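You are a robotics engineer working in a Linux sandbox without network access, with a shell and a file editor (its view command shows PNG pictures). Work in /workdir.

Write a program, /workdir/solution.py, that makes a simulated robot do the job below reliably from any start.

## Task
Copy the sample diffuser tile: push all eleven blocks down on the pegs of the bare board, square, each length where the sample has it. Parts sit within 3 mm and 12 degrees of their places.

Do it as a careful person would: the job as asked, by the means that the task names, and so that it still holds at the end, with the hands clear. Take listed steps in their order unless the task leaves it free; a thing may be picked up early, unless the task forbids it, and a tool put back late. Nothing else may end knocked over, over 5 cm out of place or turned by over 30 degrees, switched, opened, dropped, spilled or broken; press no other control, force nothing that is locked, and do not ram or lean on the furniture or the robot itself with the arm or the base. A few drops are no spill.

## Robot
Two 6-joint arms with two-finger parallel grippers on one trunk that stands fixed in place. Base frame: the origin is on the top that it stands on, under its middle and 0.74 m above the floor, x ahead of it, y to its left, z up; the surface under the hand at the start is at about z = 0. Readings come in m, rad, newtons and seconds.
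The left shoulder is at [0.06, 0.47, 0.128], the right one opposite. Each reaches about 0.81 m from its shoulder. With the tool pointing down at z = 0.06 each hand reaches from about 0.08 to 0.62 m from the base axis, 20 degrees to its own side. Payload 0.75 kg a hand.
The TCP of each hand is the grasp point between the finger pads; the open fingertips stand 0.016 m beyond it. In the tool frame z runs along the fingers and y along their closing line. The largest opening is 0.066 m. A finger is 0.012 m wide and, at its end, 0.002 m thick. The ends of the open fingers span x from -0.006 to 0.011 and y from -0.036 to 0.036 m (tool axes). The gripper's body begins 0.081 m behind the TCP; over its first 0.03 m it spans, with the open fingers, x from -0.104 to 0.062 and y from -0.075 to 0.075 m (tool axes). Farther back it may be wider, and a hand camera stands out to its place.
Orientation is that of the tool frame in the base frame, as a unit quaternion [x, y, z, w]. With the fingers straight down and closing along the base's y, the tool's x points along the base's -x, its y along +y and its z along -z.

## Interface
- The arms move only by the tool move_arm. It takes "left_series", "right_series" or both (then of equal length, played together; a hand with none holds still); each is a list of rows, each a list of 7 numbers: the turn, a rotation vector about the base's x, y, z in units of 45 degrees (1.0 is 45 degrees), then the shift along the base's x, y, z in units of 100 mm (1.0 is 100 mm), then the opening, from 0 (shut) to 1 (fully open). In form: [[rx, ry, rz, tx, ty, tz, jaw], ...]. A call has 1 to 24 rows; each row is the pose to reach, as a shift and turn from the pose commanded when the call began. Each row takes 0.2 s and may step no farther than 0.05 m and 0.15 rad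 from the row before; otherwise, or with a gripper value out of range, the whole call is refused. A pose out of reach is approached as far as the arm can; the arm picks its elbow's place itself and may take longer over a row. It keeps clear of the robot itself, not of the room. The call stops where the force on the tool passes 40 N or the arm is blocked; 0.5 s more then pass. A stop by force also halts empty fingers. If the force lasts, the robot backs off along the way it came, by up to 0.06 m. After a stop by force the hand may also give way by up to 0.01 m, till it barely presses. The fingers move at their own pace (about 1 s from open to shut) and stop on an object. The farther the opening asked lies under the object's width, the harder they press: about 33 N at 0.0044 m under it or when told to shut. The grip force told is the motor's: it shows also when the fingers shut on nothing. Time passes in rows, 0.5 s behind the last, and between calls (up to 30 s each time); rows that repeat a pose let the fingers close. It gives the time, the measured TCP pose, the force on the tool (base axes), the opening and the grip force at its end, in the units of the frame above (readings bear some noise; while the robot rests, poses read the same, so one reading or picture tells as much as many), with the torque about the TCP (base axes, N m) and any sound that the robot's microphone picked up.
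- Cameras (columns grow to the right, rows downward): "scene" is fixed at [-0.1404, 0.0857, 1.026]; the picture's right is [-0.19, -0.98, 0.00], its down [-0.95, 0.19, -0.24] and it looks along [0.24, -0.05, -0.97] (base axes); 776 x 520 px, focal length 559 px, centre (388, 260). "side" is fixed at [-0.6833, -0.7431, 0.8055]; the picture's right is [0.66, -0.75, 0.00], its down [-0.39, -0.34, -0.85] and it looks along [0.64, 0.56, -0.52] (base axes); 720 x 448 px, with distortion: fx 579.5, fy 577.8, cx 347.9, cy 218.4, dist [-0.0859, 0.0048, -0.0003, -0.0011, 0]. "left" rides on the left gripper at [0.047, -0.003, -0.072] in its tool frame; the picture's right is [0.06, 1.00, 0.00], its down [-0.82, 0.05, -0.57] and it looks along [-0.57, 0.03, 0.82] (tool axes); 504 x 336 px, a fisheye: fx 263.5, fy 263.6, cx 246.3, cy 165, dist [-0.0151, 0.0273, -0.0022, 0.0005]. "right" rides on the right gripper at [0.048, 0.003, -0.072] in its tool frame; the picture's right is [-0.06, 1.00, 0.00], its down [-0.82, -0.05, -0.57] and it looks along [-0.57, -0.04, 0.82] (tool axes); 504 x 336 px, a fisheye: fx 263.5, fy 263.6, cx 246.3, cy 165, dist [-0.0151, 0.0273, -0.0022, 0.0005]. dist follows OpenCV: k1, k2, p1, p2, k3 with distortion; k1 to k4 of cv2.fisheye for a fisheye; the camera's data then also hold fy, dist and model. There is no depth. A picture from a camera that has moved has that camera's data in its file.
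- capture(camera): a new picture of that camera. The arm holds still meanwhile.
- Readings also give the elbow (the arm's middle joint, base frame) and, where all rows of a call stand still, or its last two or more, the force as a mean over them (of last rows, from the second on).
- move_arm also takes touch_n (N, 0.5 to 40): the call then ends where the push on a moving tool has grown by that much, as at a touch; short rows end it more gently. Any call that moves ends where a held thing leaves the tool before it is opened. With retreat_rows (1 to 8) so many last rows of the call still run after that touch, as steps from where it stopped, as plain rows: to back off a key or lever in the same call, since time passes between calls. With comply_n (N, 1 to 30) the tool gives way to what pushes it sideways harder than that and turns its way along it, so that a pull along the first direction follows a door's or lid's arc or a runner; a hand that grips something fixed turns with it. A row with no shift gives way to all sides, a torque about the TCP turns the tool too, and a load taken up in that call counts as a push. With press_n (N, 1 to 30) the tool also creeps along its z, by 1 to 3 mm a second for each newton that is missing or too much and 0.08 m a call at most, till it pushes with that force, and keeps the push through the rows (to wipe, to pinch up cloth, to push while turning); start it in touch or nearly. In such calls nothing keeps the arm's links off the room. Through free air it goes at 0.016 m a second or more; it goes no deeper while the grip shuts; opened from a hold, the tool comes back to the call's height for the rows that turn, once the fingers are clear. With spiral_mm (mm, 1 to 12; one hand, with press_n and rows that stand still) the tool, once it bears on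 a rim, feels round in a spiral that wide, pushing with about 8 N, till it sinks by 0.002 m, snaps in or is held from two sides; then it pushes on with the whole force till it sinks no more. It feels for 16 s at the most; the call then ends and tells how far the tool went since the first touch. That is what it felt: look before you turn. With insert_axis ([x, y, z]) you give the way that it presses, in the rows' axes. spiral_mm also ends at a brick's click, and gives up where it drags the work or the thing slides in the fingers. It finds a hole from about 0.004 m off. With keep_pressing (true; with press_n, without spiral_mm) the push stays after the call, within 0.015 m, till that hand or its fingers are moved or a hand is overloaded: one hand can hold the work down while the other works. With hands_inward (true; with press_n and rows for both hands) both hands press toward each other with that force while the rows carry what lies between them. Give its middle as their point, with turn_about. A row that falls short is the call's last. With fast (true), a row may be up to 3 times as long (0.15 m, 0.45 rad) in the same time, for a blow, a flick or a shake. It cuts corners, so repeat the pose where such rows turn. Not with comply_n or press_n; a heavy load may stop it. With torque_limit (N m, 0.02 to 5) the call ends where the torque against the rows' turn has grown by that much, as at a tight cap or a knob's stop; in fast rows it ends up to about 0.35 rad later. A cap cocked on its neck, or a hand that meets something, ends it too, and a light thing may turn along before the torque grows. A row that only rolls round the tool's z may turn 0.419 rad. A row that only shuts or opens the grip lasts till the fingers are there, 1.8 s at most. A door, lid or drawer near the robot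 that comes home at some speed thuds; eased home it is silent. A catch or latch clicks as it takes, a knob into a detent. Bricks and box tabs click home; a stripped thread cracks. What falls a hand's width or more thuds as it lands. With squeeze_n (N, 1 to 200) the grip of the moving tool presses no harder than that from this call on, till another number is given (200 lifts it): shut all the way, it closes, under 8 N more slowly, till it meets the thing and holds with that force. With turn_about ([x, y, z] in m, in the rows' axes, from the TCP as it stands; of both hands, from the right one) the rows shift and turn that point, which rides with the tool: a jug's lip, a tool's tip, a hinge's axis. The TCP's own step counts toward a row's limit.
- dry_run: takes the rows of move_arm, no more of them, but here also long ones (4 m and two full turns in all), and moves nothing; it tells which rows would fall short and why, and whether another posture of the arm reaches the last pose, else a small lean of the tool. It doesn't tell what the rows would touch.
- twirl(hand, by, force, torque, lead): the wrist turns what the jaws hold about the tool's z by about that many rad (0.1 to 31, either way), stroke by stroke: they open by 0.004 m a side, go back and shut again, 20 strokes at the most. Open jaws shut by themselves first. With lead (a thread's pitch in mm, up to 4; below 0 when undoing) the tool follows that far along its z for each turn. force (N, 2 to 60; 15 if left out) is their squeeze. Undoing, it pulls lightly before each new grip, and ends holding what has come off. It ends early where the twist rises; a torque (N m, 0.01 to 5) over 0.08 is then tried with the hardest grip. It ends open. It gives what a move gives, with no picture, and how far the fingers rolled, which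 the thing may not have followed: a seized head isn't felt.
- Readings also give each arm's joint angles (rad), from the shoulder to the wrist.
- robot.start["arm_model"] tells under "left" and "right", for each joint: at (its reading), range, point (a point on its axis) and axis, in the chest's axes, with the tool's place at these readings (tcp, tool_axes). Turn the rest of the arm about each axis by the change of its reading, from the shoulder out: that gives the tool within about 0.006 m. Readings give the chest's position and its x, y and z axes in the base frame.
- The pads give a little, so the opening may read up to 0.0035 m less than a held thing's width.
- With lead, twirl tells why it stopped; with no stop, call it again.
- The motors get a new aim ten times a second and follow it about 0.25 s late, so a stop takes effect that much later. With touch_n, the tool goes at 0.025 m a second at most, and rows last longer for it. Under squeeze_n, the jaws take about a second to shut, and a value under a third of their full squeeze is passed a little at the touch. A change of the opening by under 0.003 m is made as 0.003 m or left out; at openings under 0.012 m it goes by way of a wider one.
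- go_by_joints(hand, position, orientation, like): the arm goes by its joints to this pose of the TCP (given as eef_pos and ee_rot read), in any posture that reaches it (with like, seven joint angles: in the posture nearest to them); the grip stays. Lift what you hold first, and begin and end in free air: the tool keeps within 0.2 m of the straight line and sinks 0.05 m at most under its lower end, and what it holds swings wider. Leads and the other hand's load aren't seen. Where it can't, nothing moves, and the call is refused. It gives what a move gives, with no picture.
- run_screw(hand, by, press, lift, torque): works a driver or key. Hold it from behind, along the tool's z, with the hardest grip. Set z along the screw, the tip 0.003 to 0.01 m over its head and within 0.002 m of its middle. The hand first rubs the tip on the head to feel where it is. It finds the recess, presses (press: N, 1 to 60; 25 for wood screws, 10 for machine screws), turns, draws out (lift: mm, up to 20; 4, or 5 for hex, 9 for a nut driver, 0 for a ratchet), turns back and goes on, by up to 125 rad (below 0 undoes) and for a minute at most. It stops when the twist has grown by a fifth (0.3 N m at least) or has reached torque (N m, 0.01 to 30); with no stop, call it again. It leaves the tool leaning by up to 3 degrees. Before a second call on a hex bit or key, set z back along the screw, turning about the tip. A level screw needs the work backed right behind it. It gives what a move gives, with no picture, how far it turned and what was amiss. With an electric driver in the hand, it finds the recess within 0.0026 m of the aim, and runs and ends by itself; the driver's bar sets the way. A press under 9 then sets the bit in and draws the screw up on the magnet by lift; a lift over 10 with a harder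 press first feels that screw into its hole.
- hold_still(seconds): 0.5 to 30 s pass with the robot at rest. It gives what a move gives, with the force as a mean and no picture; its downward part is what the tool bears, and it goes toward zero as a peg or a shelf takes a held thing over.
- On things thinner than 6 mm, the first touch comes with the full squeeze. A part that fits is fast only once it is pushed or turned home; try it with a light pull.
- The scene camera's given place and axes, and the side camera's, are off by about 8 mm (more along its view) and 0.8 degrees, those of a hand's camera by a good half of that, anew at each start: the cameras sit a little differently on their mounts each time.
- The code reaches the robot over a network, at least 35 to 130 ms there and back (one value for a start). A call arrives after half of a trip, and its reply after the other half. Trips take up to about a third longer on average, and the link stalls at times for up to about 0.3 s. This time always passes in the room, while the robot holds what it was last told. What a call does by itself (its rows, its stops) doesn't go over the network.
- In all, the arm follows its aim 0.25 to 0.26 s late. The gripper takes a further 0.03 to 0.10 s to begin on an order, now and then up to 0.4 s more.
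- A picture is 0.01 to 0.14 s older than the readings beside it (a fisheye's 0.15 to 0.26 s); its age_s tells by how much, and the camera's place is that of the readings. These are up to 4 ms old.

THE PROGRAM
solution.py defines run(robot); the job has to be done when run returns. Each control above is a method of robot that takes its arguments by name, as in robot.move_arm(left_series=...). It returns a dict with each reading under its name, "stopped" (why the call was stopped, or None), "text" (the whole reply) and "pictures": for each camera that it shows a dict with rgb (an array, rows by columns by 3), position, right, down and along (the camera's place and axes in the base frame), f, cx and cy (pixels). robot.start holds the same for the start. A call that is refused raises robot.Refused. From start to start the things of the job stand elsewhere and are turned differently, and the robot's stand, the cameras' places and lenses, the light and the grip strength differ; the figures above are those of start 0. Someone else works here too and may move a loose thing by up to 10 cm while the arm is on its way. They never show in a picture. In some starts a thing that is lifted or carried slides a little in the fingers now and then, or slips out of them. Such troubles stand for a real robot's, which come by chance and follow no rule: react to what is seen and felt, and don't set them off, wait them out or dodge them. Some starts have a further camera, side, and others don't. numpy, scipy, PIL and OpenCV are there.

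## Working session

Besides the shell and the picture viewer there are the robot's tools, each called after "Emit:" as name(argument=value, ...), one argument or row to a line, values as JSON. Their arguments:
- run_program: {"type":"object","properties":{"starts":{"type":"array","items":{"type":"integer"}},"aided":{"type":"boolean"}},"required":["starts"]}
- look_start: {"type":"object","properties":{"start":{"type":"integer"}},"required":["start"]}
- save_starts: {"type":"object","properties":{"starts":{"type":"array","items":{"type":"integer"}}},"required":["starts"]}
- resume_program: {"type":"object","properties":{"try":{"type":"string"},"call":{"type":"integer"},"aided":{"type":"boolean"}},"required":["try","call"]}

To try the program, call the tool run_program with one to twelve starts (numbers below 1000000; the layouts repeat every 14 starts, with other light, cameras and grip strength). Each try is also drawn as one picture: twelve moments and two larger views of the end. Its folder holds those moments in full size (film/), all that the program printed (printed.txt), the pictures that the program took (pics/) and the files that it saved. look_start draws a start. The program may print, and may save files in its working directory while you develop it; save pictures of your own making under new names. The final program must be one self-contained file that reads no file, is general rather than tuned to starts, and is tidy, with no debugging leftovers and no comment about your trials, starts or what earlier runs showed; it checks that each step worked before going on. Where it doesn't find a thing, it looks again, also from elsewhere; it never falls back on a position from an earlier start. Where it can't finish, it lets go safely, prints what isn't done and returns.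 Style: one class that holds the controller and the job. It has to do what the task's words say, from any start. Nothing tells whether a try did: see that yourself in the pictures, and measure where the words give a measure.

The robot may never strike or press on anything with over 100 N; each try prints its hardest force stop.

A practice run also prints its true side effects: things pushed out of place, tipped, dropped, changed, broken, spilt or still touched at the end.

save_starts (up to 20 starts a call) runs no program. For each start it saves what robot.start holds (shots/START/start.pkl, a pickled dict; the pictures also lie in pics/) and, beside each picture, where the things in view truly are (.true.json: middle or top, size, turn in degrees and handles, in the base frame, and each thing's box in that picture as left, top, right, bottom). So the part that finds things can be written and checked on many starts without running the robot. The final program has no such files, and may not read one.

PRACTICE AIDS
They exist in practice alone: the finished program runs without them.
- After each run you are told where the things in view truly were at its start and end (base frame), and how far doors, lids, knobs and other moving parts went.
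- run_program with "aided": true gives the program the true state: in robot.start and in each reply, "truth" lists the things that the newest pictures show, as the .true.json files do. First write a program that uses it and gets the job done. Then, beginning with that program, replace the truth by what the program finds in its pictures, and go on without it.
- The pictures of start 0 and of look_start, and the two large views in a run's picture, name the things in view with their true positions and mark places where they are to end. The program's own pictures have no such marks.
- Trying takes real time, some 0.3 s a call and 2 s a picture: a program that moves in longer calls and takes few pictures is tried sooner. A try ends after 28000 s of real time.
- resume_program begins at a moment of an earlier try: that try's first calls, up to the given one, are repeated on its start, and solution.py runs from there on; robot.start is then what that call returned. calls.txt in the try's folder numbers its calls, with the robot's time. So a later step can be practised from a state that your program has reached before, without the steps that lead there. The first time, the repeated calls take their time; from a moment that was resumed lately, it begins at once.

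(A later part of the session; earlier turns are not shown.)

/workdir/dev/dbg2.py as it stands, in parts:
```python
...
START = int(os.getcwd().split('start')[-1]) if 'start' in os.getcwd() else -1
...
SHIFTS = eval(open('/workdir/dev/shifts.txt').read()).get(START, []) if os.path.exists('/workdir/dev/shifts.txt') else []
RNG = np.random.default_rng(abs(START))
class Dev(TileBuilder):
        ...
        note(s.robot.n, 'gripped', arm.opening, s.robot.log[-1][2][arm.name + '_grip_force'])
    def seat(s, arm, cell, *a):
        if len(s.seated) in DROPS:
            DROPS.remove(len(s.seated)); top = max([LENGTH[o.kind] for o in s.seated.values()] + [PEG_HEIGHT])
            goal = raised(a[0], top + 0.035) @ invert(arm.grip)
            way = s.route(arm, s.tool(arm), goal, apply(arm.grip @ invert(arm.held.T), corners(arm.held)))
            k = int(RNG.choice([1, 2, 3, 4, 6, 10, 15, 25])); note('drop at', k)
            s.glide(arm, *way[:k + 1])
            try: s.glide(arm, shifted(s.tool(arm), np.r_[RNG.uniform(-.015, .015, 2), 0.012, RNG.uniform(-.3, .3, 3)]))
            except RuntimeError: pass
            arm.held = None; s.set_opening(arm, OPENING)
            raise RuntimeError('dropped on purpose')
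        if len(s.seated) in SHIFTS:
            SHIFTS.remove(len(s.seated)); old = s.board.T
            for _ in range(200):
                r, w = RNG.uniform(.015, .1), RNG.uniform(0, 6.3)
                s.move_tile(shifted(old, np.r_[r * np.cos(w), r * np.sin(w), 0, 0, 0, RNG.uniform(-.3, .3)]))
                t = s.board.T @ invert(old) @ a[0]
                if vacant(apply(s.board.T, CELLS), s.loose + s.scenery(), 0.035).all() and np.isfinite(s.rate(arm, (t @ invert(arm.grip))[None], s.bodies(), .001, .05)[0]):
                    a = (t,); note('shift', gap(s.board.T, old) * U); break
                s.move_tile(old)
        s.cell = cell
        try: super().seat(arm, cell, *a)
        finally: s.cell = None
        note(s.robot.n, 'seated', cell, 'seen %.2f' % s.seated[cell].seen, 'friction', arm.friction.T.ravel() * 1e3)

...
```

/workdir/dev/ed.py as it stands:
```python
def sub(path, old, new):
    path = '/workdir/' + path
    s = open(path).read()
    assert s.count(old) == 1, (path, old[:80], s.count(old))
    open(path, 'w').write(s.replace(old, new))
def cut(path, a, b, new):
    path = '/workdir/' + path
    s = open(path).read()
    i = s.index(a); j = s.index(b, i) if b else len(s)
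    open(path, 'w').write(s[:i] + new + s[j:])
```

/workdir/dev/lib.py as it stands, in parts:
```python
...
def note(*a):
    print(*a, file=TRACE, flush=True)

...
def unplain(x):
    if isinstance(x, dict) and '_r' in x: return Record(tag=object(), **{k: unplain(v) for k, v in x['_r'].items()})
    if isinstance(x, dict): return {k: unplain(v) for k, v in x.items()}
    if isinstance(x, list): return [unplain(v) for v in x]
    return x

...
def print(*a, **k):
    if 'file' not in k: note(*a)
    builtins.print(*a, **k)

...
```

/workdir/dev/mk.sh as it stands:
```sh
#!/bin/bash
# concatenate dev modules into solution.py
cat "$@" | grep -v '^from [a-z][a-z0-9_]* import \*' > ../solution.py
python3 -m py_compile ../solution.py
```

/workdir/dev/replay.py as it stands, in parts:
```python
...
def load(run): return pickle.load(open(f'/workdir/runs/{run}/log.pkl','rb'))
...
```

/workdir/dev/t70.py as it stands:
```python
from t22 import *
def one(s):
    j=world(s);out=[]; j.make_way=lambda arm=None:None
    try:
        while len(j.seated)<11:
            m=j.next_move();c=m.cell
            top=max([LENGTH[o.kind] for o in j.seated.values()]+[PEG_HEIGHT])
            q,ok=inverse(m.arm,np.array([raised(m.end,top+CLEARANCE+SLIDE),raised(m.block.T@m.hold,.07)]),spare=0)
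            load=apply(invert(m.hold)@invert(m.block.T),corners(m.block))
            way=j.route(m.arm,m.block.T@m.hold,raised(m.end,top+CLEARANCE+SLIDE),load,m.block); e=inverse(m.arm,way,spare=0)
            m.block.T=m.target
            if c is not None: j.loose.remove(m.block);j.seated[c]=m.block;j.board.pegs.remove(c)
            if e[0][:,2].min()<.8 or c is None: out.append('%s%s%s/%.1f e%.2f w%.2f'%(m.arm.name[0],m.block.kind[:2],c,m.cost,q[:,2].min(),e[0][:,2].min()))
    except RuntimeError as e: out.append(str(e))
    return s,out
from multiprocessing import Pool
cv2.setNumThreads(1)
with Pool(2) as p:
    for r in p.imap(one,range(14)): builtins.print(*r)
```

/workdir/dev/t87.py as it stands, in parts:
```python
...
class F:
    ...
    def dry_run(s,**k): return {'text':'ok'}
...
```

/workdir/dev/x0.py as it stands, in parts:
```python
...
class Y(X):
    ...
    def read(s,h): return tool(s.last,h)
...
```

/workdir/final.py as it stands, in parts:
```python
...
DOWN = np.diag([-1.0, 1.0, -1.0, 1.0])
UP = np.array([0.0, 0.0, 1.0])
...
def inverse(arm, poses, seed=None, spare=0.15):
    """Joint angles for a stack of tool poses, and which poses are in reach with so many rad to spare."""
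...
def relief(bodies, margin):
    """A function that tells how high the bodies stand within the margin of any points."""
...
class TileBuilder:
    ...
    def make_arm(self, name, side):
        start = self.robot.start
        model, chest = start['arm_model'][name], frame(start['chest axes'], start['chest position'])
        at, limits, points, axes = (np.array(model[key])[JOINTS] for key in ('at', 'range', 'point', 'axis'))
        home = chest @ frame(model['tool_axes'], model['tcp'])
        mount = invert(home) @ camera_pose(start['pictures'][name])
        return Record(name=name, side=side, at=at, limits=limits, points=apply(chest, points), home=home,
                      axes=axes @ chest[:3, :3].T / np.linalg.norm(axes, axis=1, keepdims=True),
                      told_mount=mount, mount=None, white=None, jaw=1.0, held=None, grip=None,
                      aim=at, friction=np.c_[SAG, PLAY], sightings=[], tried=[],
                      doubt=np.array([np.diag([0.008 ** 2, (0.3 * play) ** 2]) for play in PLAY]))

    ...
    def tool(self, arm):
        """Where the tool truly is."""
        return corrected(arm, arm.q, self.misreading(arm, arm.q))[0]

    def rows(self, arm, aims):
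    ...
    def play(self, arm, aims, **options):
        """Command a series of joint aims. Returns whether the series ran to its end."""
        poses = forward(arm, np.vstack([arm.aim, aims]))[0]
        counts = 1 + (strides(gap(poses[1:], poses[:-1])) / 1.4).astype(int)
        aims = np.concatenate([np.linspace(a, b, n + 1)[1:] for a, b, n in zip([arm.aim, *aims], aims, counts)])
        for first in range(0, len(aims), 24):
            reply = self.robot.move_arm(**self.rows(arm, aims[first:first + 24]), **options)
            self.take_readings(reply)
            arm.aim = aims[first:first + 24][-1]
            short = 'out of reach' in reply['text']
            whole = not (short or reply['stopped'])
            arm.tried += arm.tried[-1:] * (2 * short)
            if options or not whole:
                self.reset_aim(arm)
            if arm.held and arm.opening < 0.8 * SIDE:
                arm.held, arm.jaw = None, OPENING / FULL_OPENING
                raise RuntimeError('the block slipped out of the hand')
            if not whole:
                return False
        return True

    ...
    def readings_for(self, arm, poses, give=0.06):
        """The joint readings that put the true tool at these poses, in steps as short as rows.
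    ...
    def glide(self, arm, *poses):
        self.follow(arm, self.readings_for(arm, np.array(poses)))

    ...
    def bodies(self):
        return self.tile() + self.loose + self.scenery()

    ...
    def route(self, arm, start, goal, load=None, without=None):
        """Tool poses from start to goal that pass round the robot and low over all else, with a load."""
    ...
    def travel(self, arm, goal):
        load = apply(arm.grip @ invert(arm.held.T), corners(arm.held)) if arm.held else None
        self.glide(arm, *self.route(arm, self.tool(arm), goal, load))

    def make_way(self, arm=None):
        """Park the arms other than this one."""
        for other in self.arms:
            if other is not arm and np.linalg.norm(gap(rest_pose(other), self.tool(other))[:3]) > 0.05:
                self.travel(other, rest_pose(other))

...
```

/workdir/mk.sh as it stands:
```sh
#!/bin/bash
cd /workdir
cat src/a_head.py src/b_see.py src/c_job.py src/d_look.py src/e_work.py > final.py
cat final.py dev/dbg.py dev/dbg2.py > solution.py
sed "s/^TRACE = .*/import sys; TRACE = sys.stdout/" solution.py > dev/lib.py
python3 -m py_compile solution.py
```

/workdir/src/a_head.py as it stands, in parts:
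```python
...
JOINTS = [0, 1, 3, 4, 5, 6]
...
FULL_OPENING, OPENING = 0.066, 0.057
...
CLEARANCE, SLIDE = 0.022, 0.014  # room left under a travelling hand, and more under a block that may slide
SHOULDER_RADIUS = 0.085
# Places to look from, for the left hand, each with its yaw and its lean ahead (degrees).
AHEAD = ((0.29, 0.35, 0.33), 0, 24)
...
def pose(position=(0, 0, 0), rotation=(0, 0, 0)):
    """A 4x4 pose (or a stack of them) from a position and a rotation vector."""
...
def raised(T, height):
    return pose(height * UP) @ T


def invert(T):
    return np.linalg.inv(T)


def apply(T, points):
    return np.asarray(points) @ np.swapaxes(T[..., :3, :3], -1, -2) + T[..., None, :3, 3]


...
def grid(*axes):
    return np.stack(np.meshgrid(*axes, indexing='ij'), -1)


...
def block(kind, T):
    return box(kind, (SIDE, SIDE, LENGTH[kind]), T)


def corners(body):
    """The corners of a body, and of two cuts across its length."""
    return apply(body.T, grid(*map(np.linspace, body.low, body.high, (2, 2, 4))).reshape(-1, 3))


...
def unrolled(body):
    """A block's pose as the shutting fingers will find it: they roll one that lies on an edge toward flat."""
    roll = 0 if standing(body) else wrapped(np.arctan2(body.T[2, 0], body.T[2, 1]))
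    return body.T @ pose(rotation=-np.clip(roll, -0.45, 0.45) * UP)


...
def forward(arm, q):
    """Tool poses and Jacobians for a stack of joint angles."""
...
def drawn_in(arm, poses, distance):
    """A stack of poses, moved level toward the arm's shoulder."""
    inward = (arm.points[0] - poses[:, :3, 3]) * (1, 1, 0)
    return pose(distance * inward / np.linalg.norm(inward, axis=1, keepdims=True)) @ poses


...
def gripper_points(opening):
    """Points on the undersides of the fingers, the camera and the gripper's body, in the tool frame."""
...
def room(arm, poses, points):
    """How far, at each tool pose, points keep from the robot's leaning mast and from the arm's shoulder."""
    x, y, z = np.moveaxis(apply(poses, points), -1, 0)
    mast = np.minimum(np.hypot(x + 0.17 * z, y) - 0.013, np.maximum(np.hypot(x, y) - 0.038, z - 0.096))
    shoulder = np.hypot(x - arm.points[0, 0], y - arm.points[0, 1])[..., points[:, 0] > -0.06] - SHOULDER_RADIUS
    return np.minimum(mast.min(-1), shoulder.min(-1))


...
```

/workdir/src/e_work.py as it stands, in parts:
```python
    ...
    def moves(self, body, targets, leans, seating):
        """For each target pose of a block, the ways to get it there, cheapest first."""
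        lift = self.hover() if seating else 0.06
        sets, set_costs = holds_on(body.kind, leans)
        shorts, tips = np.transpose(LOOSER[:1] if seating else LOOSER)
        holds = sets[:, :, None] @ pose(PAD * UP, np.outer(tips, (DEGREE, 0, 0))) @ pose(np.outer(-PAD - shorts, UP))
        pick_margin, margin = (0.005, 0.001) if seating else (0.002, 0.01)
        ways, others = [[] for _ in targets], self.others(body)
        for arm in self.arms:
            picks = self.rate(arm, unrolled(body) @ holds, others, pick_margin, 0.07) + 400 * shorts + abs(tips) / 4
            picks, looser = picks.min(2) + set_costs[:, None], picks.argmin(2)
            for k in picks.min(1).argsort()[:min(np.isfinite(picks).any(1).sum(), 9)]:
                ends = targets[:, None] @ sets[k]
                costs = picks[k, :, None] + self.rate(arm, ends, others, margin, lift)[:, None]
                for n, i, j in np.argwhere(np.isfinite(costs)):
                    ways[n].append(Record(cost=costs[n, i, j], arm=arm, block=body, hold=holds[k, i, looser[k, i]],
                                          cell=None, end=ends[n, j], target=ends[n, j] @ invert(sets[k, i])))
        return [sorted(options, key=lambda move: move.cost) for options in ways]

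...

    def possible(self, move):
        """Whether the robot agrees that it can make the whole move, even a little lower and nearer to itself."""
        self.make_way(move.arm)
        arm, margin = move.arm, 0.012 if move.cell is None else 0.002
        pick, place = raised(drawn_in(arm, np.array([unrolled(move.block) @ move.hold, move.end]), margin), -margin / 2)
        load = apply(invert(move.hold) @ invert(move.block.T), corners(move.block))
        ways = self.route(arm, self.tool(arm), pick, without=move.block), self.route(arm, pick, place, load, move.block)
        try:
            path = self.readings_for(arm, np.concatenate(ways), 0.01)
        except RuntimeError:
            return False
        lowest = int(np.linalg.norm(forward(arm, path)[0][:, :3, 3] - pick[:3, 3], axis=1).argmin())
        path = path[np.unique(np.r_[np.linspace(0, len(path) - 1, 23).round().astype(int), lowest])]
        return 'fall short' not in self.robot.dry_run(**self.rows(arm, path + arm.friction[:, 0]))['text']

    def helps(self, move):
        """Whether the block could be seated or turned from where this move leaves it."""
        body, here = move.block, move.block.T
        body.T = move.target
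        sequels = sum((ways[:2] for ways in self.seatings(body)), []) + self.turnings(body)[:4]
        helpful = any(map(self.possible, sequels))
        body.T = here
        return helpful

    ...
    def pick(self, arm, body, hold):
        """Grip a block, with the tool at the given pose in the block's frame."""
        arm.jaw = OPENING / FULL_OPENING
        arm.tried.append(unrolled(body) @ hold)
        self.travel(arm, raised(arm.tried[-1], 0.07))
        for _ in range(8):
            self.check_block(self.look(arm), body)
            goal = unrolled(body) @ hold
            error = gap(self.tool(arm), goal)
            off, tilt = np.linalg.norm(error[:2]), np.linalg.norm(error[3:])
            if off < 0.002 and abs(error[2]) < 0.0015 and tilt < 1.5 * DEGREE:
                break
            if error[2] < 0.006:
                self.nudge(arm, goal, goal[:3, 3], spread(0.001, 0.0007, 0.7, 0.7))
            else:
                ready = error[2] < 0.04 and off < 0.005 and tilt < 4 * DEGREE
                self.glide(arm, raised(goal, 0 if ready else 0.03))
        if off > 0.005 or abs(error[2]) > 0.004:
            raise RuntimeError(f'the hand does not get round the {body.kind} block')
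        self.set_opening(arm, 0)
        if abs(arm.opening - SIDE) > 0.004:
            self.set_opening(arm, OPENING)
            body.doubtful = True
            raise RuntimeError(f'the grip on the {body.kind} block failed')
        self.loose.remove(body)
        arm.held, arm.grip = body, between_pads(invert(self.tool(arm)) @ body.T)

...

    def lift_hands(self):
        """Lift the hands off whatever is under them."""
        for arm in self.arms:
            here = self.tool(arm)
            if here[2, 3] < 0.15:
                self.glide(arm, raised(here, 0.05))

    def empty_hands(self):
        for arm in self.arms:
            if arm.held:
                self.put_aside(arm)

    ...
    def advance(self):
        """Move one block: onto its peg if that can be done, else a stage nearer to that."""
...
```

```bash
cd /workdir; cat > tmp/t90.py <<'E'
import sys; sys.path.insert(0,'/workdir/dev')
from replay import *
for run,rng in (('041_start12',range(477,499)),('041_start15',range(453,473))):
    D=load(run); end=unplain(D['end']); arm=end['arms'][0]
    for n in rng:
        name,kw,rep=D['log'][n]
        if name=='move_arm':
            q=np.array(rep['left_joint angles'])[JOINTS]; T=forward(arm,q[None])[0]
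            print(n,name,len(kw['left_series']),np.array(kw['left_series'][-1]),'pos',T[0,:3,3]*1e3,'z',T[0,:3,2],'room %.1f'%(1e3*room(arm,T,gripper_points(OPENING))[0]),'F',rep['left_contact_force'])
        else: print(n,name, np.array(rep.get('left_eef_pos',[0]))*1e3)
    print(D['log'][rng[2]][2]['text'])
E
python3 tmp/t90.py
```

```text
477 dry_run [0.]
477 dry_run [0.]
478 move_arm 24 [ 0.99 -0.24 -2.83 -1.6  -3.02 -1.57  0.86] pos [ 94.14 163.23 121.57] z [ 0.54  0.16 -0.83] room 44.4 F [0.6, 1.9, -1.2]
478 move_arm 24 [ 0.99 -0.24 -2.83 -1.6  -3.02 -1.57  0.86] pos [ 94.14 163.23 121.57] z [ 0.54  0.16 -0.83] room 44.4 F [0.6, 1.9, -1.2]
479 move_arm 6 [ 0.1  -0.12 -0.61 -0.83 -0.73 -0.3   0.86] pos [17.88 96.19 92.1 ] z [ 0.63 -0.05 -0.77] room 7.1 F [1.9, 2.0, 0.2]
479 move_arm 6 [ 0.1  -0.12 -0.61 -0.83 -0.73 -0.3   0.86] pos [17.88 96.19 92.1 ] z [ 0.63 -0.05 -0.77] room 7.1 F [1.9, 2.0, 0.2]
480 go_by_joints [17.2 96.  89.6]
480 go_by_joints [17.2 96.  89.6]
481 move_arm 3 [-0.01  0.02 -0.01 -0.02 -0.02  0.53  0.86] pos [17.37 95.47 96.87] z [ 0.63 -0.03 -0.77] room 5.5 F [0.6, 0.2, -1.7]
481 move_arm 3 [-0.01  0.02 -0.01 -0.02 -0.02  0.53  0.86] pos [17.37 95.47 96.87] z [ 0.63 -0.03 -0.77] room 5.5 F [0.6, 0.2, -1.7]
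482 go_by_joints [16.7 95.8 94.5]
482 go_by_joints [16.7 95.8 94.5]
483 move_arm 3 [-0.01  0.02 -0.01 -0.03 -0.04  0.56  0.86] pos [ 17.2   97.52 104.24] z [ 0.64 -0.01 -0.77] room 5.2 F [-0.1, -0.6, -2.1]
483 move_arm 3 [-0.01  0.02 -0.01 -0.03 -0.04  0.56  0.86] pos [ 17.2   97.52 104.24] z [ 0.64 -0.01 -0.77] room 5.2 F [-0.1, -0.6, -2.1]
484 go_by_joints [ 16.7  97.8 101.9]
484 go_by_joints [ 16.7  97.8 101.9]
485 move_arm 3 [-0.01  0.02 -0.01 -0.03 -0.04  0.55  0.86] pos [ 17.38 100.2  108.66] z [ 0.65  0.02 -0.76] room 5.7 F [0.2, 0.5, -2.3]
485 move_arm 3 [-0.01  0.02 -0.01 -0.03 -0.04  0.55  0.86] pos [ 17.38 100.2  108.66] z [ 0.65  0.02 -0.76] room 5.7 F [0.2, 0.5, -2.3]
486 go_by_joints [ 16.8 100.3 106.7]
486 go_by_joints [ 16.8 100.3 106.7]
487 move_arm 3 [-0.02  0.02 -0.01 -0.03 -0.04  0.56  0.86] pos [ 17.23 102.14 111.29] z [ 0.66  0.04 -0.75] room 6.6 F [0.6, 0.7, -1.2]
487 move_arm 3 [-0.02  0.02 -0.01 -0.03 -0.04  0.56  0.86] pos [ 17.23 102.14 111.29] z [ 0.66  0.04 -0.75] room 6.6 F [0.6, 0.7, -1.2]
488 go_by_joints [ 17.3 101.9 109.7]
488 go_by_joints [ 17.3 101.9 109.7]
489 move_arm 3 [-0.01  0.02 -0.01 -0.02 -0.01  0.54  0.86] pos [ 17.44 103.29 109.03] z [ 0.66  0.05 -0.75] room 7.2 F [1.4, 2.0, -1.0]
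489 move_arm 3 [-0.01  0.02 -0.01 -0.02 -0.01  0.54  0.86] pos [ 17.44 103.29 109.03] z [ 0.66  0.05 -0.75] room 7.2 F [1.4, 2.0, -1.0]
490 go_by_joints [ 17.9 103.7 106. ]
490 go_by_joints [ 17.9 103.7 106. ]
491 move_arm 3 [ 0.    0.01 -0.01 -0.01 -0.01  0.53  0.86] pos [ 17.48 104.44 106.21] z [ 0.66  0.06 -0.75] room 8.1 F [0.7, 1.1, -0.4]
491 move_arm 3 [ 0.    0.01 -0.01 -0.01 -0.01  0.53  0.86] pos [ 17.48 104.44 106.21] z [ 0.66  0.06 -0.75] room 8.1 F [0.7, 1.1, -0.4]
492 go_by_joints [ 17.7 104.3 104.3]
492 go_by_joints [ 17.7 104.3 104.3]
493 move_arm 3 [-0.01  0.02 -0.01 -0.01 -0.02  0.54  0.86] pos [ 17.73 105.51 109.06] z [ 0.67  0.08 -0.74] room 8.1 F [-0.1, 0.2, -1.3]
493 move_arm 3 [-0.01  0.02 -0.01 -0.01 -0.02  0.54  0.86] pos [ 17.73 105.51 109.06] z [ 0.67  0.08 -0.74] room 8.1 F [-0.1, 0.2, -1.3]
494 go_by_joints [ 17.2 104.7 108.5]
494 go_by_joints [ 17.2 104.7 108.5]
495 move_arm 3 [-0.01  0.02 -0.01 -0.02 -0.03  0.55  0.86] pos [ 16.94 104.6  108.51] z [ 0.67  0.08 -0.74] room 7.9 F [-0.1, 1.2, 0.5]
495 move_arm 3 [-0.01  0.02 -0.01 -0.02 -0.03  0.55  0.86] pos [ 16.94 104.6  108.51] z [ 0.67  0.08 -0.74] room 7.9 F [-0.1, 1.2, 0.5]
496 go_by_joints [ 17.2 105.4 106.1]
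496 go_by_joints [ 17.2 105.4 106.1]
497 move_arm 3 [-0.01  0.02 -0.01 -0.02 -0.04  0.55  0.86] pos [ 17.45 106.78 114.23] z [ 0.67  0.1  -0.73] room 8.4 F [0.1, -0.8, -1.3]
497 move_arm 3 [-0.01  0.02 -0.01 -0.02 -0.04  0.55  0.86] pos [ 17.45 106.78 114.23] z [ 0.67  0.1  -0.73] room 8.4 F [0.1, -0.8, -1.3]
498 go_by_joints [ 17.1 107.  111.8]
498 go_by_joints [ 17.1 107.  111.8]
clock: 614.7
left_eef_pos: [0.0176, 0.0959, 0.0922]
left_ee_rot: [0.925, 0.179, 0.324, 0.089]
left_contact_force: [1.9, 2.0, 0.2]
left_moment: [0.0, -0.01, 0.08]
left_gripper_width: 0.057
left_grip_force: 0.2
left_joint angles: [2.004, 0.29, 0.0, 1.812, -0.651, 1.37, -0.513]
left_elbow: [-0.0003, 0.3402, 0.3992]
left hand out of reach, approached as far as the arm can: row 5 (row 5: the arm would meet the robot's body; short by 0.009 m and 0.035 rad)
right_eef_pos: [0.2456, -0.4795, 0.2723]
right_ee_rot: [-0.002, 0.999, -0.037, 0.03]
right_contact_force: [1.1, -0.1, -0.6]
right_moment: [-0.03, 0.0, -0.03]
right_gripper_width: 0.057
right_grip_force: 0.0
right_joint angles: [0.031, -0.599, 0.0, 1.963, -0.079, 1.719, 0.012]
right_elbow: [-0.06, -0.4739, 0.4089]
left joints allow a turn about the tool's z of: [2.443, -0.873]
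chest position: [0.0001, 0.0001, 0.128]
chest axes: [[1.0, 0.0, 0.0], [0.0, 1.0, 0.0], [0.0, 0.0, 1.0]]
clock: 614.7
left_eef_pos: [0.0176, 0.0959, 0.0922]
left_ee_rot: [0.925, 0.179, 0.324, 0.089]
left_contact_force: [1.9, 2.0, 0.2]
left_moment: [0.0, -0.01, 0.08]
left_gripper_width: 0.057
left_grip_force: 0.2
left_joint angles: [2.004, 0.29, 0.0, 1.812, -0.651, 1.37, -0.513]
left_elbow: [-0.0003, 0.3402, 0.3992]
left hand out of reach, approached as far as the arm can: row 5 (row 5: the arm would meet the robot's body; short by 0.009 m and 0.035 rad)
right_eef_pos: [0.2456, -0.4795, 0.2723]
right_ee_rot: [-0.002, 0.999, -0.037, 0.03]
right_contact_force: [1.1, -0.1, -0.6]
right_moment: [-0.03, 0.0, -0.03]
right_gripper_width: 0.057
right_grip_force: 0.0
right_joint angles: [0.031, -0.599, 0.0, 1.963, -0.079, 1.719, 0.012]
right_elbow: [-0.06, -0.4739, 0.4089]
left joints allow a turn about the tool's z of: [2.443, -0.873]
chest position: [0.0001, 0.0001, 0.128]
chest axes: [[1.0, 0.0, 0.0], [0.0, 1.0, 0.0], [0.0, 0.0, 1.0]]
453 dry_run [0.]
453 dry_run [0.]
454 move_arm 24 [ 0.86  0.22 -2.9  -2.07 -3.08 -1.48  0.86] pos [ 46.35 168.46 127.89] z [ 0.43  0.27 -0.86] room 28.6 F [0.9, 2.6, -0.5]
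454 move_arm 24 [ 0.86  0.22 -2.9  -2.07 -3.08 -1.48  0.86] pos [ 46.35 168.46 127.89] z [ 0.43  0.27 -0.86] room 28.6 F [0.9, 2.6, -0.5]
455 move_arm 7 [ 0.18 -0.11 -0.71 -1.27 -1.13 -0.35  0.86] pos [-15.82 110.81 108.86] z [ 0.53  0.2  -0.83] room 8.2 F [1.7, 2.5, 0.8]
455 move_arm 7 [ 0.18 -0.11 -0.71 -1.27 -1.13 -0.35  0.86] pos [-15.82 110.81 108.86] z [ 0.53  0.2  -0.83] room 8.2 F [1.7, 2.5, 0.8]
456 go_by_joints [-16.1 110.7 106. ]
456 go_by_joints [-16.1 110.7 106. ]
457 move_arm 3 [-0.02  0.01 -0.   -0.02 -0.03  0.55  0.86] pos [-15.41 112.84 109.4 ] z [ 0.53  0.22 -0.82] room 8.5 F [0.1, 1.4, -0.7]
457 move_arm 3 [-0.02  0.01 -0.   -0.02 -0.03  0.55  0.86] pos [-15.41 112.84 109.4 ] z [ 0.53  0.22 -0.82] room 8.5 F [0.1, 1.4, -0.7]
458 go_by_joints [-15.7 113.6 107.5]
458 go_by_joints [-15.7 113.6 107.5]
459 move_arm 3 [-0.02  0.01 -0.   -0.02 -0.03  0.56  0.86] pos [-14.95 115.6  111.01] z [ 0.54  0.24 -0.81] room 9.0 F [0.9, 1.4, -1.2]
459 move_arm 3 [-0.02  0.01 -0.   -0.02 -0.03  0.56  0.86] pos [-14.95 115.6  111.01] z [ 0.54  0.24 -0.81] room 9.0 F [0.9, 1.4, -1.2]
460 go_by_joints [-15.3 115.3 108.9]
460 go_by_joints [-15.3 115.3 108.9]
461 move_arm 3 [-0.02  0.01 -0.   -0.01 -0.03  0.56  0.86] pos [-14.63 117.21 116.35] z [ 0.55  0.26 -0.8 ] room 8.4 F [-0.3, 0.9, -1.2]
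461 move_arm 3 [-0.02  0.01 -0.   -0.01 -0.03  0.56  0.86] pos [-14.63 117.21 116.35] z [ 0.55  0.26 -0.8 ] room 8.4 F [-0.3, 0.9, -1.2]
462 go_by_joints [-15.1 117.1 114.3]
462 go_by_joints [-15.1 117.1 114.3]
463 move_arm 3 [-0.02  0.01  0.   -0.02 -0.03  0.56  0.86] pos [-14.74 118.8  120.54] z [ 0.55  0.28 -0.79] room 8.2 F [0.3, 0.6, -1.4]
463 move_arm 3 [-0.02  0.01  0.   -0.02 -0.03  0.56  0.86] pos [-14.74 118.8  120.54] z [ 0.55  0.28 -0.79] room 8.2 F [0.3, 0.6, -1.4]
464 go_by_joints [-15. 119. 118.]
464 go_by_joints [-15. 119. 118.]
465 move_arm 3 [-0.02  0.01  0.   -0.01 -0.03  0.55  0.86] pos [-14.74 120.9  124.41] z [ 0.56  0.3  -0.77] room 8.2 F [-0.1, -0.3, -0.4]
465 move_arm 3 [-0.02  0.01  0.   -0.01 -0.03  0.55  0.86] pos [-14.74 120.9  124.41] z [ 0.56  0.3  -0.77] room 8.2 F [-0.1, -0.3, -0.4]
466 go_by_joints [-14.9 120.9 122.7]
466 go_by_joints [-14.9 120.9 122.7]
467 move_arm 3 [-0.02  0.01  0.   -0.01 -0.03  0.55  0.86] pos [-14.74 122.26 128.47] z [ 0.56  0.32 -0.76] room 7.9 F [0.3, 0.6, -1.4]
467 move_arm 3 [-0.02  0.01  0.   -0.01 -0.03  0.55  0.86] pos [-14.74 122.26 128.47] z [ 0.56  0.32 -0.76] room 7.9 F [0.3, 0.6, -1.4]
468 go_by_joints [-14.9 122.2 126.7]
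468 go_by_joints [-14.9 122.2 126.7]
469 move_arm 3 [-0.02  0.01  0.   -0.01 -0.02  0.55  0.86] pos [-14.5  123.87 130.46] z [ 0.57  0.34 -0.75] room 8.0 F [0.8, 1.4, -1.8]
469 move_arm 3 [-0.02  0.01  0.   -0.01 -0.02  0.55  0.86] pos [-14.5  123.87 130.46] z [ 0.57  0.34 -0.75] room 8.0 F [0.8, 1.4, -1.8]
470 go_by_joints [-14.8 124.  128.6]
470 go_by_joints [-14.8 124.  128.6]
471 move_arm 3 [-0.02  0.01  0.   -0.01 -0.02  0.55  0.86] pos [-14.8  125.24 134.18] z [ 0.57  0.36 -0.74] room 8.0 F [-0.4, 0.6, -1.2]
471 move_arm 3 [-0.02  0.01  0.   -0.01 -0.02  0.55  0.86] pos [-14.8  125.24 134.18] z [ 0.57  0.36 -0.74] room 8.0 F [-0.4, 0.6, -1.2]
472 go_by_joints [-14.9 125.2 132.4]
472 go_by_joints [-14.9 125.2 132.4]
clock: 591.7
left_eef_pos: [-0.0158, 0.111, 0.1089]
left_ee_rot: [0.923, 0.249, 0.292, -0.028]
left_contact_force: [1.7, 2.5, 0.8]
left_moment: [0.02, 0.03, 0.05]
left_gripper_width: 0.0569
left_grip_force: 0.1
left_joint angles: [1.997, 0.356, 0.0, 1.606, -0.41, 1.623, -0.548]
left_elbow: [-0.006, 0.3243, 0.389]
left hand out of reach, approached as far as the arm can: row 4 (row 4: the arm would meet the robot's body; short by 0.029 m and 0.105 rad)
right_eef_pos: [0.2422, -0.4706, 0.2765]
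right_ee_rot: [0.024, 0.999, -0.012, 0.024]
right_contact_force: [0.4, -0.6, -0.2]
right_moment: [0.0, -0.01, -0.01]
right_gripper_width: 0.0569
right_grip_force: 0.1
right_joint angles: [0.024, -0.599, 0.0, 1.946, -0.026, 1.747, 0.066]
right_elbow: [-0.0599, -0.473, 0.409]
left joints allow a turn about the tool's z of: [2.443, 0.0]
chest position: [-0.0, 0.0, 0.128]
chest axes: [[1.0, 0.0, 0.0], [0.0, 1.0, 0.0], [0.0, 0.0, 1.0]]
clock: 591.7
left_eef_pos: [-0.0158, 0.111, 0.1089]
left_ee_rot: [0.923, 0.249, 0.292, -0.028]
left_contact_force: [1.7, 2.5, 0.8]
left_moment: [0.02, 0.03, 0.05]
left_gripper_width: 0.0569
left_grip_force: 0.1
left_joint angles: [1.997, 0.356, 0.0, 1.606, -0.41, 1.623, -0.548]
left_elbow: [-0.006, 0.3243, 0.389]
left hand out of reach, approached as far as the arm can: row 4 (row 4: the arm would meet the robot's body; short by 0.029 m and 0.105 rad)
right_eef_pos: [0.2422, -0.4706, 0.2765]
right_ee_rot: [0.024, 0.999, -0.012, 0.024]
right_contact_force: [0.4, -0.6, -0.2]
right_moment: [0.0, -0.01, -0.01]
right_gripper_width: 0.0569
right_grip_force: 0.1
right_joint angles: [0.024, -0.599, 0.0, 1.946, -0.026, 1.747, 0.066]
right_elbow: [-0.0599, -0.473, 0.409]
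left joints allow a turn about the tool's z of: [2.443, 0.0]
chest position: [-0.0, 0.0, 0.128]
chest axes: [[1.0, 0.0, 0.0], [0.0, 1.0, 0.0], [0.0, 0.0, 1.0]]
```

```bash
cd /workdir; cat > tmp/t91.py <<'E'
import sys,re; sys.path.insert(0,'/workdir/dev')
from replay import *
from multiprocessing import Pool
G=gripper_points(OPENING)
def parts(arm,T):
    x, y, z = np.moveaxis(apply(T, G), -1, 0)
    mast = np.minimum(np.hypot(x + 0.17 * z, y) - 0.013, np.maximum(np.hypot(x, y) - 0.038, z - 0.096))
    sh = np.hypot(x - arm.points[0, 0], y - arm.points[0, 1])[..., G[:, 0] > -0.06] - SHOULDER_RADIUS
    return mast.min(-1)*1e3, sh.min(-1)*1e3
def one(run):
    try: D=load(run); end=unplain(D['end'])
    except Exception as e: return []
    out=[]
    for n,(name,kw,rep) in enumerate(D['log']):
        if name!='move_arm': continue
        for arm in end['arms']:
            if arm.name+'_series' in kw:
                q=np.array(rep[arm.name+'_joint angles'])[JOINTS]; T=forward(arm,q[None])[0]
                m,s=parts(arm,T)
                out.append((run,n,'meet the robot' in rep['text'],m[0],s[0],*(T[0,:3,3]*1e3),T[0,2,2]))
    return out
if __name__=='__main__':
    runs=[os.path.basename(p) for p in sorted(glob.glob('/workdir/runs/0[234]*'))]
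    with Pool(2) as p: R=sum(p.map(one,runs),[])
    print(len(R))
    for r in R:
        if r[2] and not r[0].startswith('041_start1') : print('short',r[:2],np.array(r[3:]).round(1))
    ok=np.array([r[3:] for r in R if not r[2]])
    print('mast ok',np.sort(ok[:,0])[:40].round(0)); print('shoulder ok',np.sort(ok[:,1])[:40].round(0))
    for r in sorted((r for r in R if not r[2]),key=lambda r:r[3])[:12]: print(r[:2],np.array(r[3:]).round(1))
E
time python3 tmp/t91.py; cat tmp/t70.py | head -60
```

```text
6615
6615
short ('021_start3', 41) [ 320.5    8.9  210.4 -384.6   41.1   -1. ]
short ('021_start3', 41) [ 320.5    8.9  210.4 -384.6   41.1   -1. ]
short ('021_start3', 65) [ 322.2    6.5  209.1 -387.8   46.9   -1. ]
short ('021_start3', 65) [ 322.2    6.5  209.1 -387.8   46.9   -1. ]
short ('021_start3', 89) [ 322.7    6.5  209.2 -388.3   46.9   -1. ]
short ('021_start3', 89) [ 322.7    6.5  209.2 -388.3   46.9   -1. ]
short ('021_start3', 143) [ 324.2    8.1  210.6 -389.3   46.2   -1. ]
short ('021_start3', 143) [ 324.2    8.1  210.6 -389.3   46.2   -1. ]
short ('021_start5', 41) [221.7   7.3 118.4 317.   39.6  -1. ]
short ('021_start5', 41) [221.7   7.3 118.4 317.   39.6  -1. ]
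short ('021_start5', 50) [220.4   8.2 118.2 315.5  36.7  -1. ]
short ('021_start5', 50) [220.4   8.2 118.2 315.5  36.7  -1. ]
short ('021_start5', 59) [221.9   6.6 118.6 317.5  39.8  -1. ]
short ('021_start5', 59) [221.9   6.6 118.6 317.5  39.8  -1. ]
short ('021_start5', 68) [221.1   6.8 117.6 316.8  38.4  -1. ]
short ('021_start5', 68) [221.1   6.8 117.6 316.8  38.4  -1. ]
short ('034_start2', 117) [218.9   4.5 112.2 322.9  32.7  -1. ]
short ('034_start2', 117) [218.9   4.5 112.2 322.9  32.7  -1. ]
short ('034_start2', 129) [218.9   5.  112.2 322.6  32.5  -1. ]
short ('034_start2', 129) [218.9   5.  112.2 322.6  32.5  -1. ]
short ('034_start2', 141) [219.5   4.7 112.7 323.7  32.6  -1. ]
short ('034_start2', 141) [219.5   4.7 112.7 323.7  32.6  -1. ]
short ('040_start10', 441) [ -5.6 198.9  56.   96.6  26.8  -0.8]
short ('040_start10', 441) [ -5.6 198.9  56.   96.6  26.8  -0.8]
short ('040_start16', 88) [220.7   3.2 112.3 325.4  38.7  -1. ]
short ('040_start16', 88) [220.7   3.2 112.3 325.4  38.7  -1. ]
mast ok [-6. -6. -1. -1. -1. -0. -0.  0.  1.  3.  3.  3.  7.  8.  9.  9. 10. 10. 10. 10. 12. 13. 13. 13. 13. 14. 14. 14. 14. 14. 14. 15. 15. 16. 16. 16. 16. 16. 16. 17.]
mast ok [-6. -6. -1. -1. -1. -0. -0.  0.  1.  3.  3.  3.  7.  8.  9.  9. 10. 10. 10. 10. 12. 13. 13. 13. 13. 14. 14. 14. 14. 14. 14. 15. 15. 16. 16. 16. 16. 16. 16. 17.]
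shoulder ok [-8. -7. -6. -5. -1. -1. -0. -0.  0.  1.  1.  1.  2.  2.  2.  2.  2.  3.  3.  3.  3.  3.  4.  5.  5.  5.  5.  5.  5.  5.  5.  6.  6.  6.  6.  6.  6.  6.  6.  6.]
shoulder ok [-8. -7. -6. -5. -1. -1. -0. -0.  0.  1.  1.  1.  2.  2.  2.  2.  2.  3.  3.  3.  3.  3.  4.  5.  5.  5.  5.  5.  5.  5.  5.  6.  6.  6.  6.  6.  6.  6.  6.  6.]
('040_start10', 453) [ -6.2 200.3  55.8  95.7  22.1  -0.7]
('040_start10', 453) [ -6.2 200.3  55.8  95.7  22.1  -0.7]
('040_start10', 455) [ -5.9 199.8  56.4  96.1  21.1  -0.7]
('040_start10', 455) [ -5.9 199.8  56.4  96.1  21.1  -0.7]
('040_start15', 172) [ -1.1 217.3 -32.9  86.3  47.2  -1. ]
('040_start15', 172) [ -1.1 217.3 -32.9  86.3  47.2  -1. ]
('038_start85', 149) [ -1.  217.3 -32.1  85.3  46.6  -1. ]
('038_start85', 149) [ -1.  217.3 -32.1  85.3  46.6  -1. ]
('040_start15', 174) [ -0.7 217.6 -31.7  85.5  47.1  -1. ]
('040_start15', 174) [ -0.7 217.6 -31.7  85.5  47.1  -1. ]
('038_start85', 147) [ -0.5 217.5 -31.2  84.8  47.9  -1. ]
('038_start85', 147) [ -0.5 217.5 -31.2  84.8  47.9  -1. ]
('041_start15', 250) [ -0.1 217.  -31.9  85.8  45.5  -1. ]
('041_start15', 250) [ -0.1 217.  -31.9  85.8  45.5  -1. ]
('041_start15', 248) [  0.  216.9 -31.8  85.6  46.3  -1. ]
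('041_start15', 248) [  0.  216.9 -31.8  85.6  46.3  -1. ]
('040_start15', 170) [  1.3 219.1 -32.3  84.9  76.7  -1. ]
('040_start15', 170) [  1.3 219.1 -32.3  84.9  76.7  -1. ]
('041_start15', 246) [  2.8 218.5 -31.1  84.6  76.7  -1. ]
('041_start15', 246) [  2.8 218.5 -31.1  84.6  76.7  -1. ]
('040_start10', 451) [  2.9 199.8  55.9  96.2  53.8  -0.7]
('040_start10', 451) [  2.9 199.8  55.9  96.2  53.8  -0.7]
('038_start85', 145) [  3.1 218.2 -30.7  84.2  76.1  -1. ]
('038_start85', 145) [  3.1 218.2 -30.7  84.2  76.1  -1. ]
real	0m6.225s
user	0m6.344s
sys	0m2.319s
cat: tmp/t70.py: No such file or directory
```

```bash
cd /workdir; python3 - <<'E'
import sys; sys.path.insert(0,'dev')
from ed import *
sub('src/c_job.py', "sightings=[], tried=[],", "sightings=[], tried=[], balks=0,")
sub('src/c_job.py', """            arm.tried += arm.tried[-1:] * (2 * short)
""", """            arm.tried += arm.tried[-1:] * (2 * short)
            arm.balks = (arm.balks + 1) * short
""")
cut('src/e_work.py', "    def lift_hands(self):", "    def empty_hands(self):", '''    def lift_hands(self):
        """Lift the hands off what is under them; aslant, away from the robot's body, if they keep falling short."""
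        for arm in self.arms:
            here, aside = self.tool(arm), [-0.03, 0, 0.03] if arm.balks > 1 else [0]
            if here[2, 3] < 0.15 or arm.balks > 1:
                ways = pose(grid(aside, aside, [0.05]).reshape(-1, 3)) @ here
                self.glide(arm, ways[room(arm, ways, gripper_points(OPENING)).argmax()])

''')
cut('src/e_work.py', "    def possible(self, move):", "    def helps(self, move):", '''    def possible(self, move):
        """Whether the robot agrees that it can make the whole move, even a little lower and nearer to itself."""
        self.make_way(move.arm)
        arm, margin = move.arm, 0.012 if move.cell is None else 0.002
        ends = np.array([unrolled(move.block) @ move.hold, move.end])
        pick, place = raised(drawn_in(arm, ends, margin), -margin / 2)
        load = apply(invert(move.hold) @ invert(move.block.T), corners(move.block))
        ways = self.route(arm, self.tool(arm), raised(ends[0], APPROACH)), self.route(arm, pick, place, load, move.block)
        try:
            path = self.readings_for(arm, np.concatenate([ways[0], [pick], ways[1]]), 0.01)
        except RuntimeError:
            return False
        poses = forward(arm, path)[0]
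        lowest = np.linalg.norm(poses[:, :3, 3] - pick[:3, 3], axis=1).argmin()
        tightest = room(arm, poses, gripper_points(OPENING)).argsort()[:6]
        path = path[np.unique(np.r_[np.linspace(0, len(path) - 1, 17).round().astype(int), lowest, tightest])]
        return 'fall short' not in self.robot.dry_run(**self.rows(arm, path + arm.friction[:, 0]))['text']

''')
sub('src/e_work.py', "others, pick_margin, 0.07) + 400 * shorts + abs(tips) / 4", "others, pick_margin, APPROACH) + 400 * shorts + abs(tips) / 4")
sub('src/e_work.py', "raised(arm.tried[-1], 0.07))", "raised(arm.tried[-1], APPROACH))")
sub('src/a_head.py', "SHOULDER_RADIUS = 0.085\n", "APPROACH = 0.07  # from how high a hand comes down on a block\nSHOULDER_RADIUS = 0.085\n")
E
./mk.sh; awk 'length>120' final.py; find . -name 't70.py' -o -name 't83.py'; 
```

```text
        ways = self.route(arm, self.tool(arm), raised(ends[0], APPROACH)), self.route(arm, pick, place, load, move.block)
./dev/t83.py
./dev/t70.py
./tmp/mc/t83.py
```

```bash
cd /workdir; python3 - <<'E'
import sys; sys.path.insert(0,'dev')
from ed import *
sub('src/e_work.py', """        ways = self.route(arm, self.tool(arm), raised(ends[0], APPROACH)), self.route(arm, pick, place, load, move.block)
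        try:
            path = self.readings_for(arm, np.concatenate([ways[0], [pick], ways[1]]), 0.01)
""", """        there = self.route(arm, self.tool(arm), raised(ends[0], APPROACH))
        onward = self.route(arm, pick, place, load, move.block)
        try:
            path = self.readings_for(arm, np.concatenate([there, [pick], onward]), 0.01)
""")
sub('dev/dbg2.py', "    def seat(s, arm, cell, *a):", '''    def advance(s):
        if not POKES: return super().advance()
        if POKES[0] == 'end': s.seated = dict.fromkeys(s.pattern, s.board); s.tile = lambda: [s.board]; return
        if POKES[0] == 'ok': POKES.pop(0); return
        where = POKES.pop(0); G = gripper_points(OPENING)
        for _ in range(20000):
            arm = s.arms[RNG.integers(2)]
            c = np.array([0, 0, 0]) if where == 'mast' else arm.points[0] * (1, 1, 0)
            T = pose(c + (RNG.uniform(-.1, .2), RNG.uniform(-.2, .2), RNG.uniform(.08, .22)), RNG.uniform(-3.1, 3.1) * UP) @ DOWN @ pose(rotation=(RNG.uniform(-.3, .3), RNG.uniform(-.7, .7), 0))
            P = apply(T, G)
            if -0.02 < room(arm, T, G) < -0.005 and (P[:, 2] - relief(s.bodies(), .02)(P)).min() > .02 and inverse(arm, T[None])[1][0] and T[1, 3] * arm.side > 0: break
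        note('POKE', where, arm.name, T[:3, 3] * 1e3, T[:3, 2], 'room %.0f' % (1e3 * room(arm, T, G)))
        s.make_way(arm); s.travel(arm, T)
        raise RuntimeError('poke reached')
    def seat(s, arm, cell, *a):''')
sub('dev/dbg2.py', "RNG = np", "POKES = eval(open('/workdir/dev/pokes.txt').read()).get(START, [])\nRNG = np")
E
echo "{0:['mast','ok']*8+['base','ok']*4+['end'], 5:['mast','ok']*8+['base','ok']*4+['end']}" > dev/pokes.txt; ./mk.sh; awk 'length>120' final.py; cat dev/t70.py | head -50
```

```text
from t22 import *
def one(s):
    j=world(s);out=[]; j.make_way=lambda arm=None:None
    try:
        while len(j.seated)<11:
            m=j.next_move();c=m.cell
            top=max([LENGTH[o.kind] for o in j.seated.values()]+[PEG_HEIGHT])
            q,ok=inverse(m.arm,np.array([raised(m.end,top+CLEARANCE+SLIDE),raised(m.block.T@m.hold,.07)]),spare=0)
            load=apply(invert(m.hold)@invert(m.block.T),corners(m.block))
            way=j.route(m.arm,m.block.T@m.hold,raised(m.end,top+CLEARANCE+SLIDE),load,m.block); e=inverse(m.arm,way,spare=0)
            m.block.T=m.target
            if c is not None: j.loose.remove(m.block);j.seated[c]=m.block;j.board.pegs.remove(c)
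            if e[0][:,2].min()<.8 or c is None: out.append('%s%s%s/%.1f e%.2f w%.2f'%(m.arm.name[0],m.block.kind[:2],c,m.cost,q[:,2].min(),e[0][:,2].min()))
    except RuntimeError as e: out.append(str(e))
    return s,out
from multiprocessing import Pool
cv2.setNumThreads(1)
with Pool(2) as p:
    for r in p.imap(one,range(14)): builtins.print(*r)
```

Emit:
run_program(
  starts=[0,5],
  aided=true,
)

```text
start 0: the program crashed; ended at 220 s after 85 calls; force stops 0; side effects: none; picture: runs/042_start0/film.png
truly, at the start (base frame, m): pegged diffuser board middle [0.162, -0.006, 0.015], turned -65.0 degrees; medium diffuser block middle [0.02, 0.186, 0.028], turned -102.0 degrees; short diffuser block middle [0.089, -0.236, 0.015], turned -75.0 degrees; long diffuser block middle [0.25, -0.155, 0.04], turned -76.0 degrees; short diffuser block middle [0.128, 0.216, 0.015], turned -99.0 degrees; short diffuser block middle [0.175, -0.326, 0.015], turned -75.0 degrees; extra long diffuser block middle [0.026, 0.094, 0.053], turned -103.0 degrees; long diffuser block middle [0.211, 0.199, 0.04], turned -89.0 degrees; long diffuser block middle [0.003, -0.237, 0.04], turned -72.0 degrees; short diffuser block middle [0.238, 0.269, 0.015], turned -118.0 degrees; extra long diffuser block middle [0.111, -0.159, 0.053], turned -73.0 degrees; medium diffuser block middle [0.206, -0.226, 0.028], turned -109.0 degrees; sample diffuser tile middle [0.391, -0.04, 0.062], turned -83.0 degrees; sample sign middle [0.441, -0.312, 0.107], turned -100.0 degrees; offcuts carton middle [0.5, 0.408, 0.06], turned -86.0 degrees
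truly, at the end (base frame, m): pegged diffuser board middle [0.162, -0.006, 0.015], turned -65.0 degrees; medium diffuser block middle [0.02, 0.186, 0.028], turned -102.0 degrees; short diffuser block middle [0.089, -0.236, 0.015], turned -75.0 degrees; long diffuser block middle [0.25, -0.155, 0.04], turned -76.0 degrees; short diffuser block middle [0.128, 0.216, 0.015], turned -99.0 degrees; short diffuser block middle [0.175, -0.326, 0.015], turned -75.0 degrees; extra long diffuser block middle [0.026, 0.094, 0.053], turned -103.0 degrees; long diffuser block middle [0.211, 0.199, 0.04], turned -89.0 degrees; long diffuser block middle [0.003, -0.237, 0.04], turned -72.0 degrees; short diffuser block middle [0.238, 0.269, 0.015], turned -118.0 degrees; extra long diffuser block middle [0.111, -0.159, 0.053], turned -73.0 degrees; medium diffuser block middle [0.206, -0.226, 0.028], turned -109.0 degrees; sample sign middle [0.441, -0.312, 0.107], turned -100.0 degrees; offcuts carton middle [0.5, 0.408, 0.06], turned -86.0 degrees
Trouble: the right arm was stopped on its way
Trouble: the left arm was stopped on its way
Trouble: the right arm was stopped on its way
Trouble: the left arm was stopped on its way
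Trouble: the left arm was stopped on its way
Trouble: the left arm was stopped on its way
Trouble: the left arm was stopped on its way
Trouble: the left arm was stopped on its way
Trouble: poke reached
Trouble: poke reached
Trouble: poke reached
Trouble: poke reached
Traceback (most recent call last):
  File "solution.py", line 1789, in run
    pickle.dump(dict(log=r.log, states=j.states, end=j.state()), open('log.pkl', 'wb'))
    ~~~~~~~~~~~^^^^^^^^^^^^^^^^^^^^^^^^^^^^^^^^^^^^^^^^^^^^^^^^^^^^^^^^^^^^^^^^^^^^^^^^
AttributeError: Can't get local object 'Dev.advance.<locals>.<lambda>'

start 5: the program crashed; ended at 169 s after 73 calls; force stops 0; side effects: none; picture: runs/042_start5/film.png
truly, at the start (base frame, m): pegged diffuser board middle [0.153, -0.06, 0.015], turned -97.0 degrees; medium diffuser block middle [-0.034, 0.119, 0.028], turned -67.0 degrees; short diffuser block middle [0.127, -0.304, 0.015], turned -67.0 degrees; long diffuser block middle [0.117, -0.229, 0.04], turned -103.0 degrees; short diffuser block middle [0.162, 0.234, 0.015], turned -83.0 degrees; short diffuser block middle [0.227, -0.275, 0.015], turned -109.0 degrees; extra long diffuser block middle [0.141, 0.131, 0.053], turned -100.0 degrees; long diffuser block middle [0.252, 0.178, 0.04], turned -43.0 degrees; long diffuser block middle [0.0, -0.146, 0.04], turned -118.0 degrees; short diffuser block middle [0.114, 0.317, 0.015], turned -120.0 degrees; extra long diffuser block middle [0.273, -0.193, 0.053], turned -127.0 degrees; medium diffuser block middle [0.187, -0.214, 0.028], turned -100.0 degrees; sample diffuser tile middle [0.428, 0.094, 0.062], turned -56.0 degrees; offcuts carton middle [0.5, 0.408, 0.06], turned -86.0 degrees; sample sign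 middle [0.456, -0.253, 0.107], turned -79.0 degrees
truly, at the end (base frame, m): pegged diffuser board middle [0.153, -0.06, 0.015], turned -97.0 degrees; medium diffuser block middle [-0.034, 0.119, 0.028], turned -67.0 degrees; short diffuser block middle [0.127, -0.304, 0.015], turned -67.0 degrees; long diffuser block middle [0.117, -0.229, 0.04], turned -103.0 degrees; short diffuser block middle [0.162, 0.234, 0.015], turned -83.0 degrees; short diffuser block middle [0.227, -0.275, 0.015], turned -109.0 degrees; extra long diffuser block middle [0.141, 0.131, 0.053], turned -100.0 degrees; long diffuser block middle [0.252, 0.178, 0.04], turned -43.0 degrees; long diffuser block middle [0.0, -0.146, 0.04], turned -118.0 degrees; short diffuser block middle [0.114, 0.317, 0.015], turned -120.0 degrees; extra long diffuser block middle [0.273, -0.193, 0.053], turned -127.0 degrees; medium diffuser block middle [0.187, -0.214, 0.028], turned -100.0 degrees; offcuts carton middle [0.5, 0.408, 0.06], turned -86.0 degrees; sample sign middle [0.456, -0.253, 0.107], turned -79.0 degrees
Trouble: the left arm was stopped on its way
Trouble: the right arm was stopped on its way
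Trouble: the left arm was stopped on its way
Trouble: the right arm was stopped on its way
Trouble: the right arm was stopped on its way
Trouble: the right arm was stopped on its way
Trouble: the left arm was stopped on its way
Trouble: the right arm was stopped on its way
Trouble: poke reached
Trouble: poke reached
Trouble: poke reached
Trouble: the right arm was stopped on its way
Traceback (most recent call last):
  File "solution.py", line 1789, in run
    pickle.dump(dict(log=r.log, states=j.states, end=j.state()), open('log.pkl', 'wb'))
    ~~~~~~~~~~~^^^^^^^^^^^^^^^^^^^^^^^^^^^^^^^^^^^^^^^^^^^^^^^^^^^^^^^^^^^^^^^^^^^^^^^^
AttributeError: Can't get local object 'Dev.advance.<locals>.<lambda>'
```

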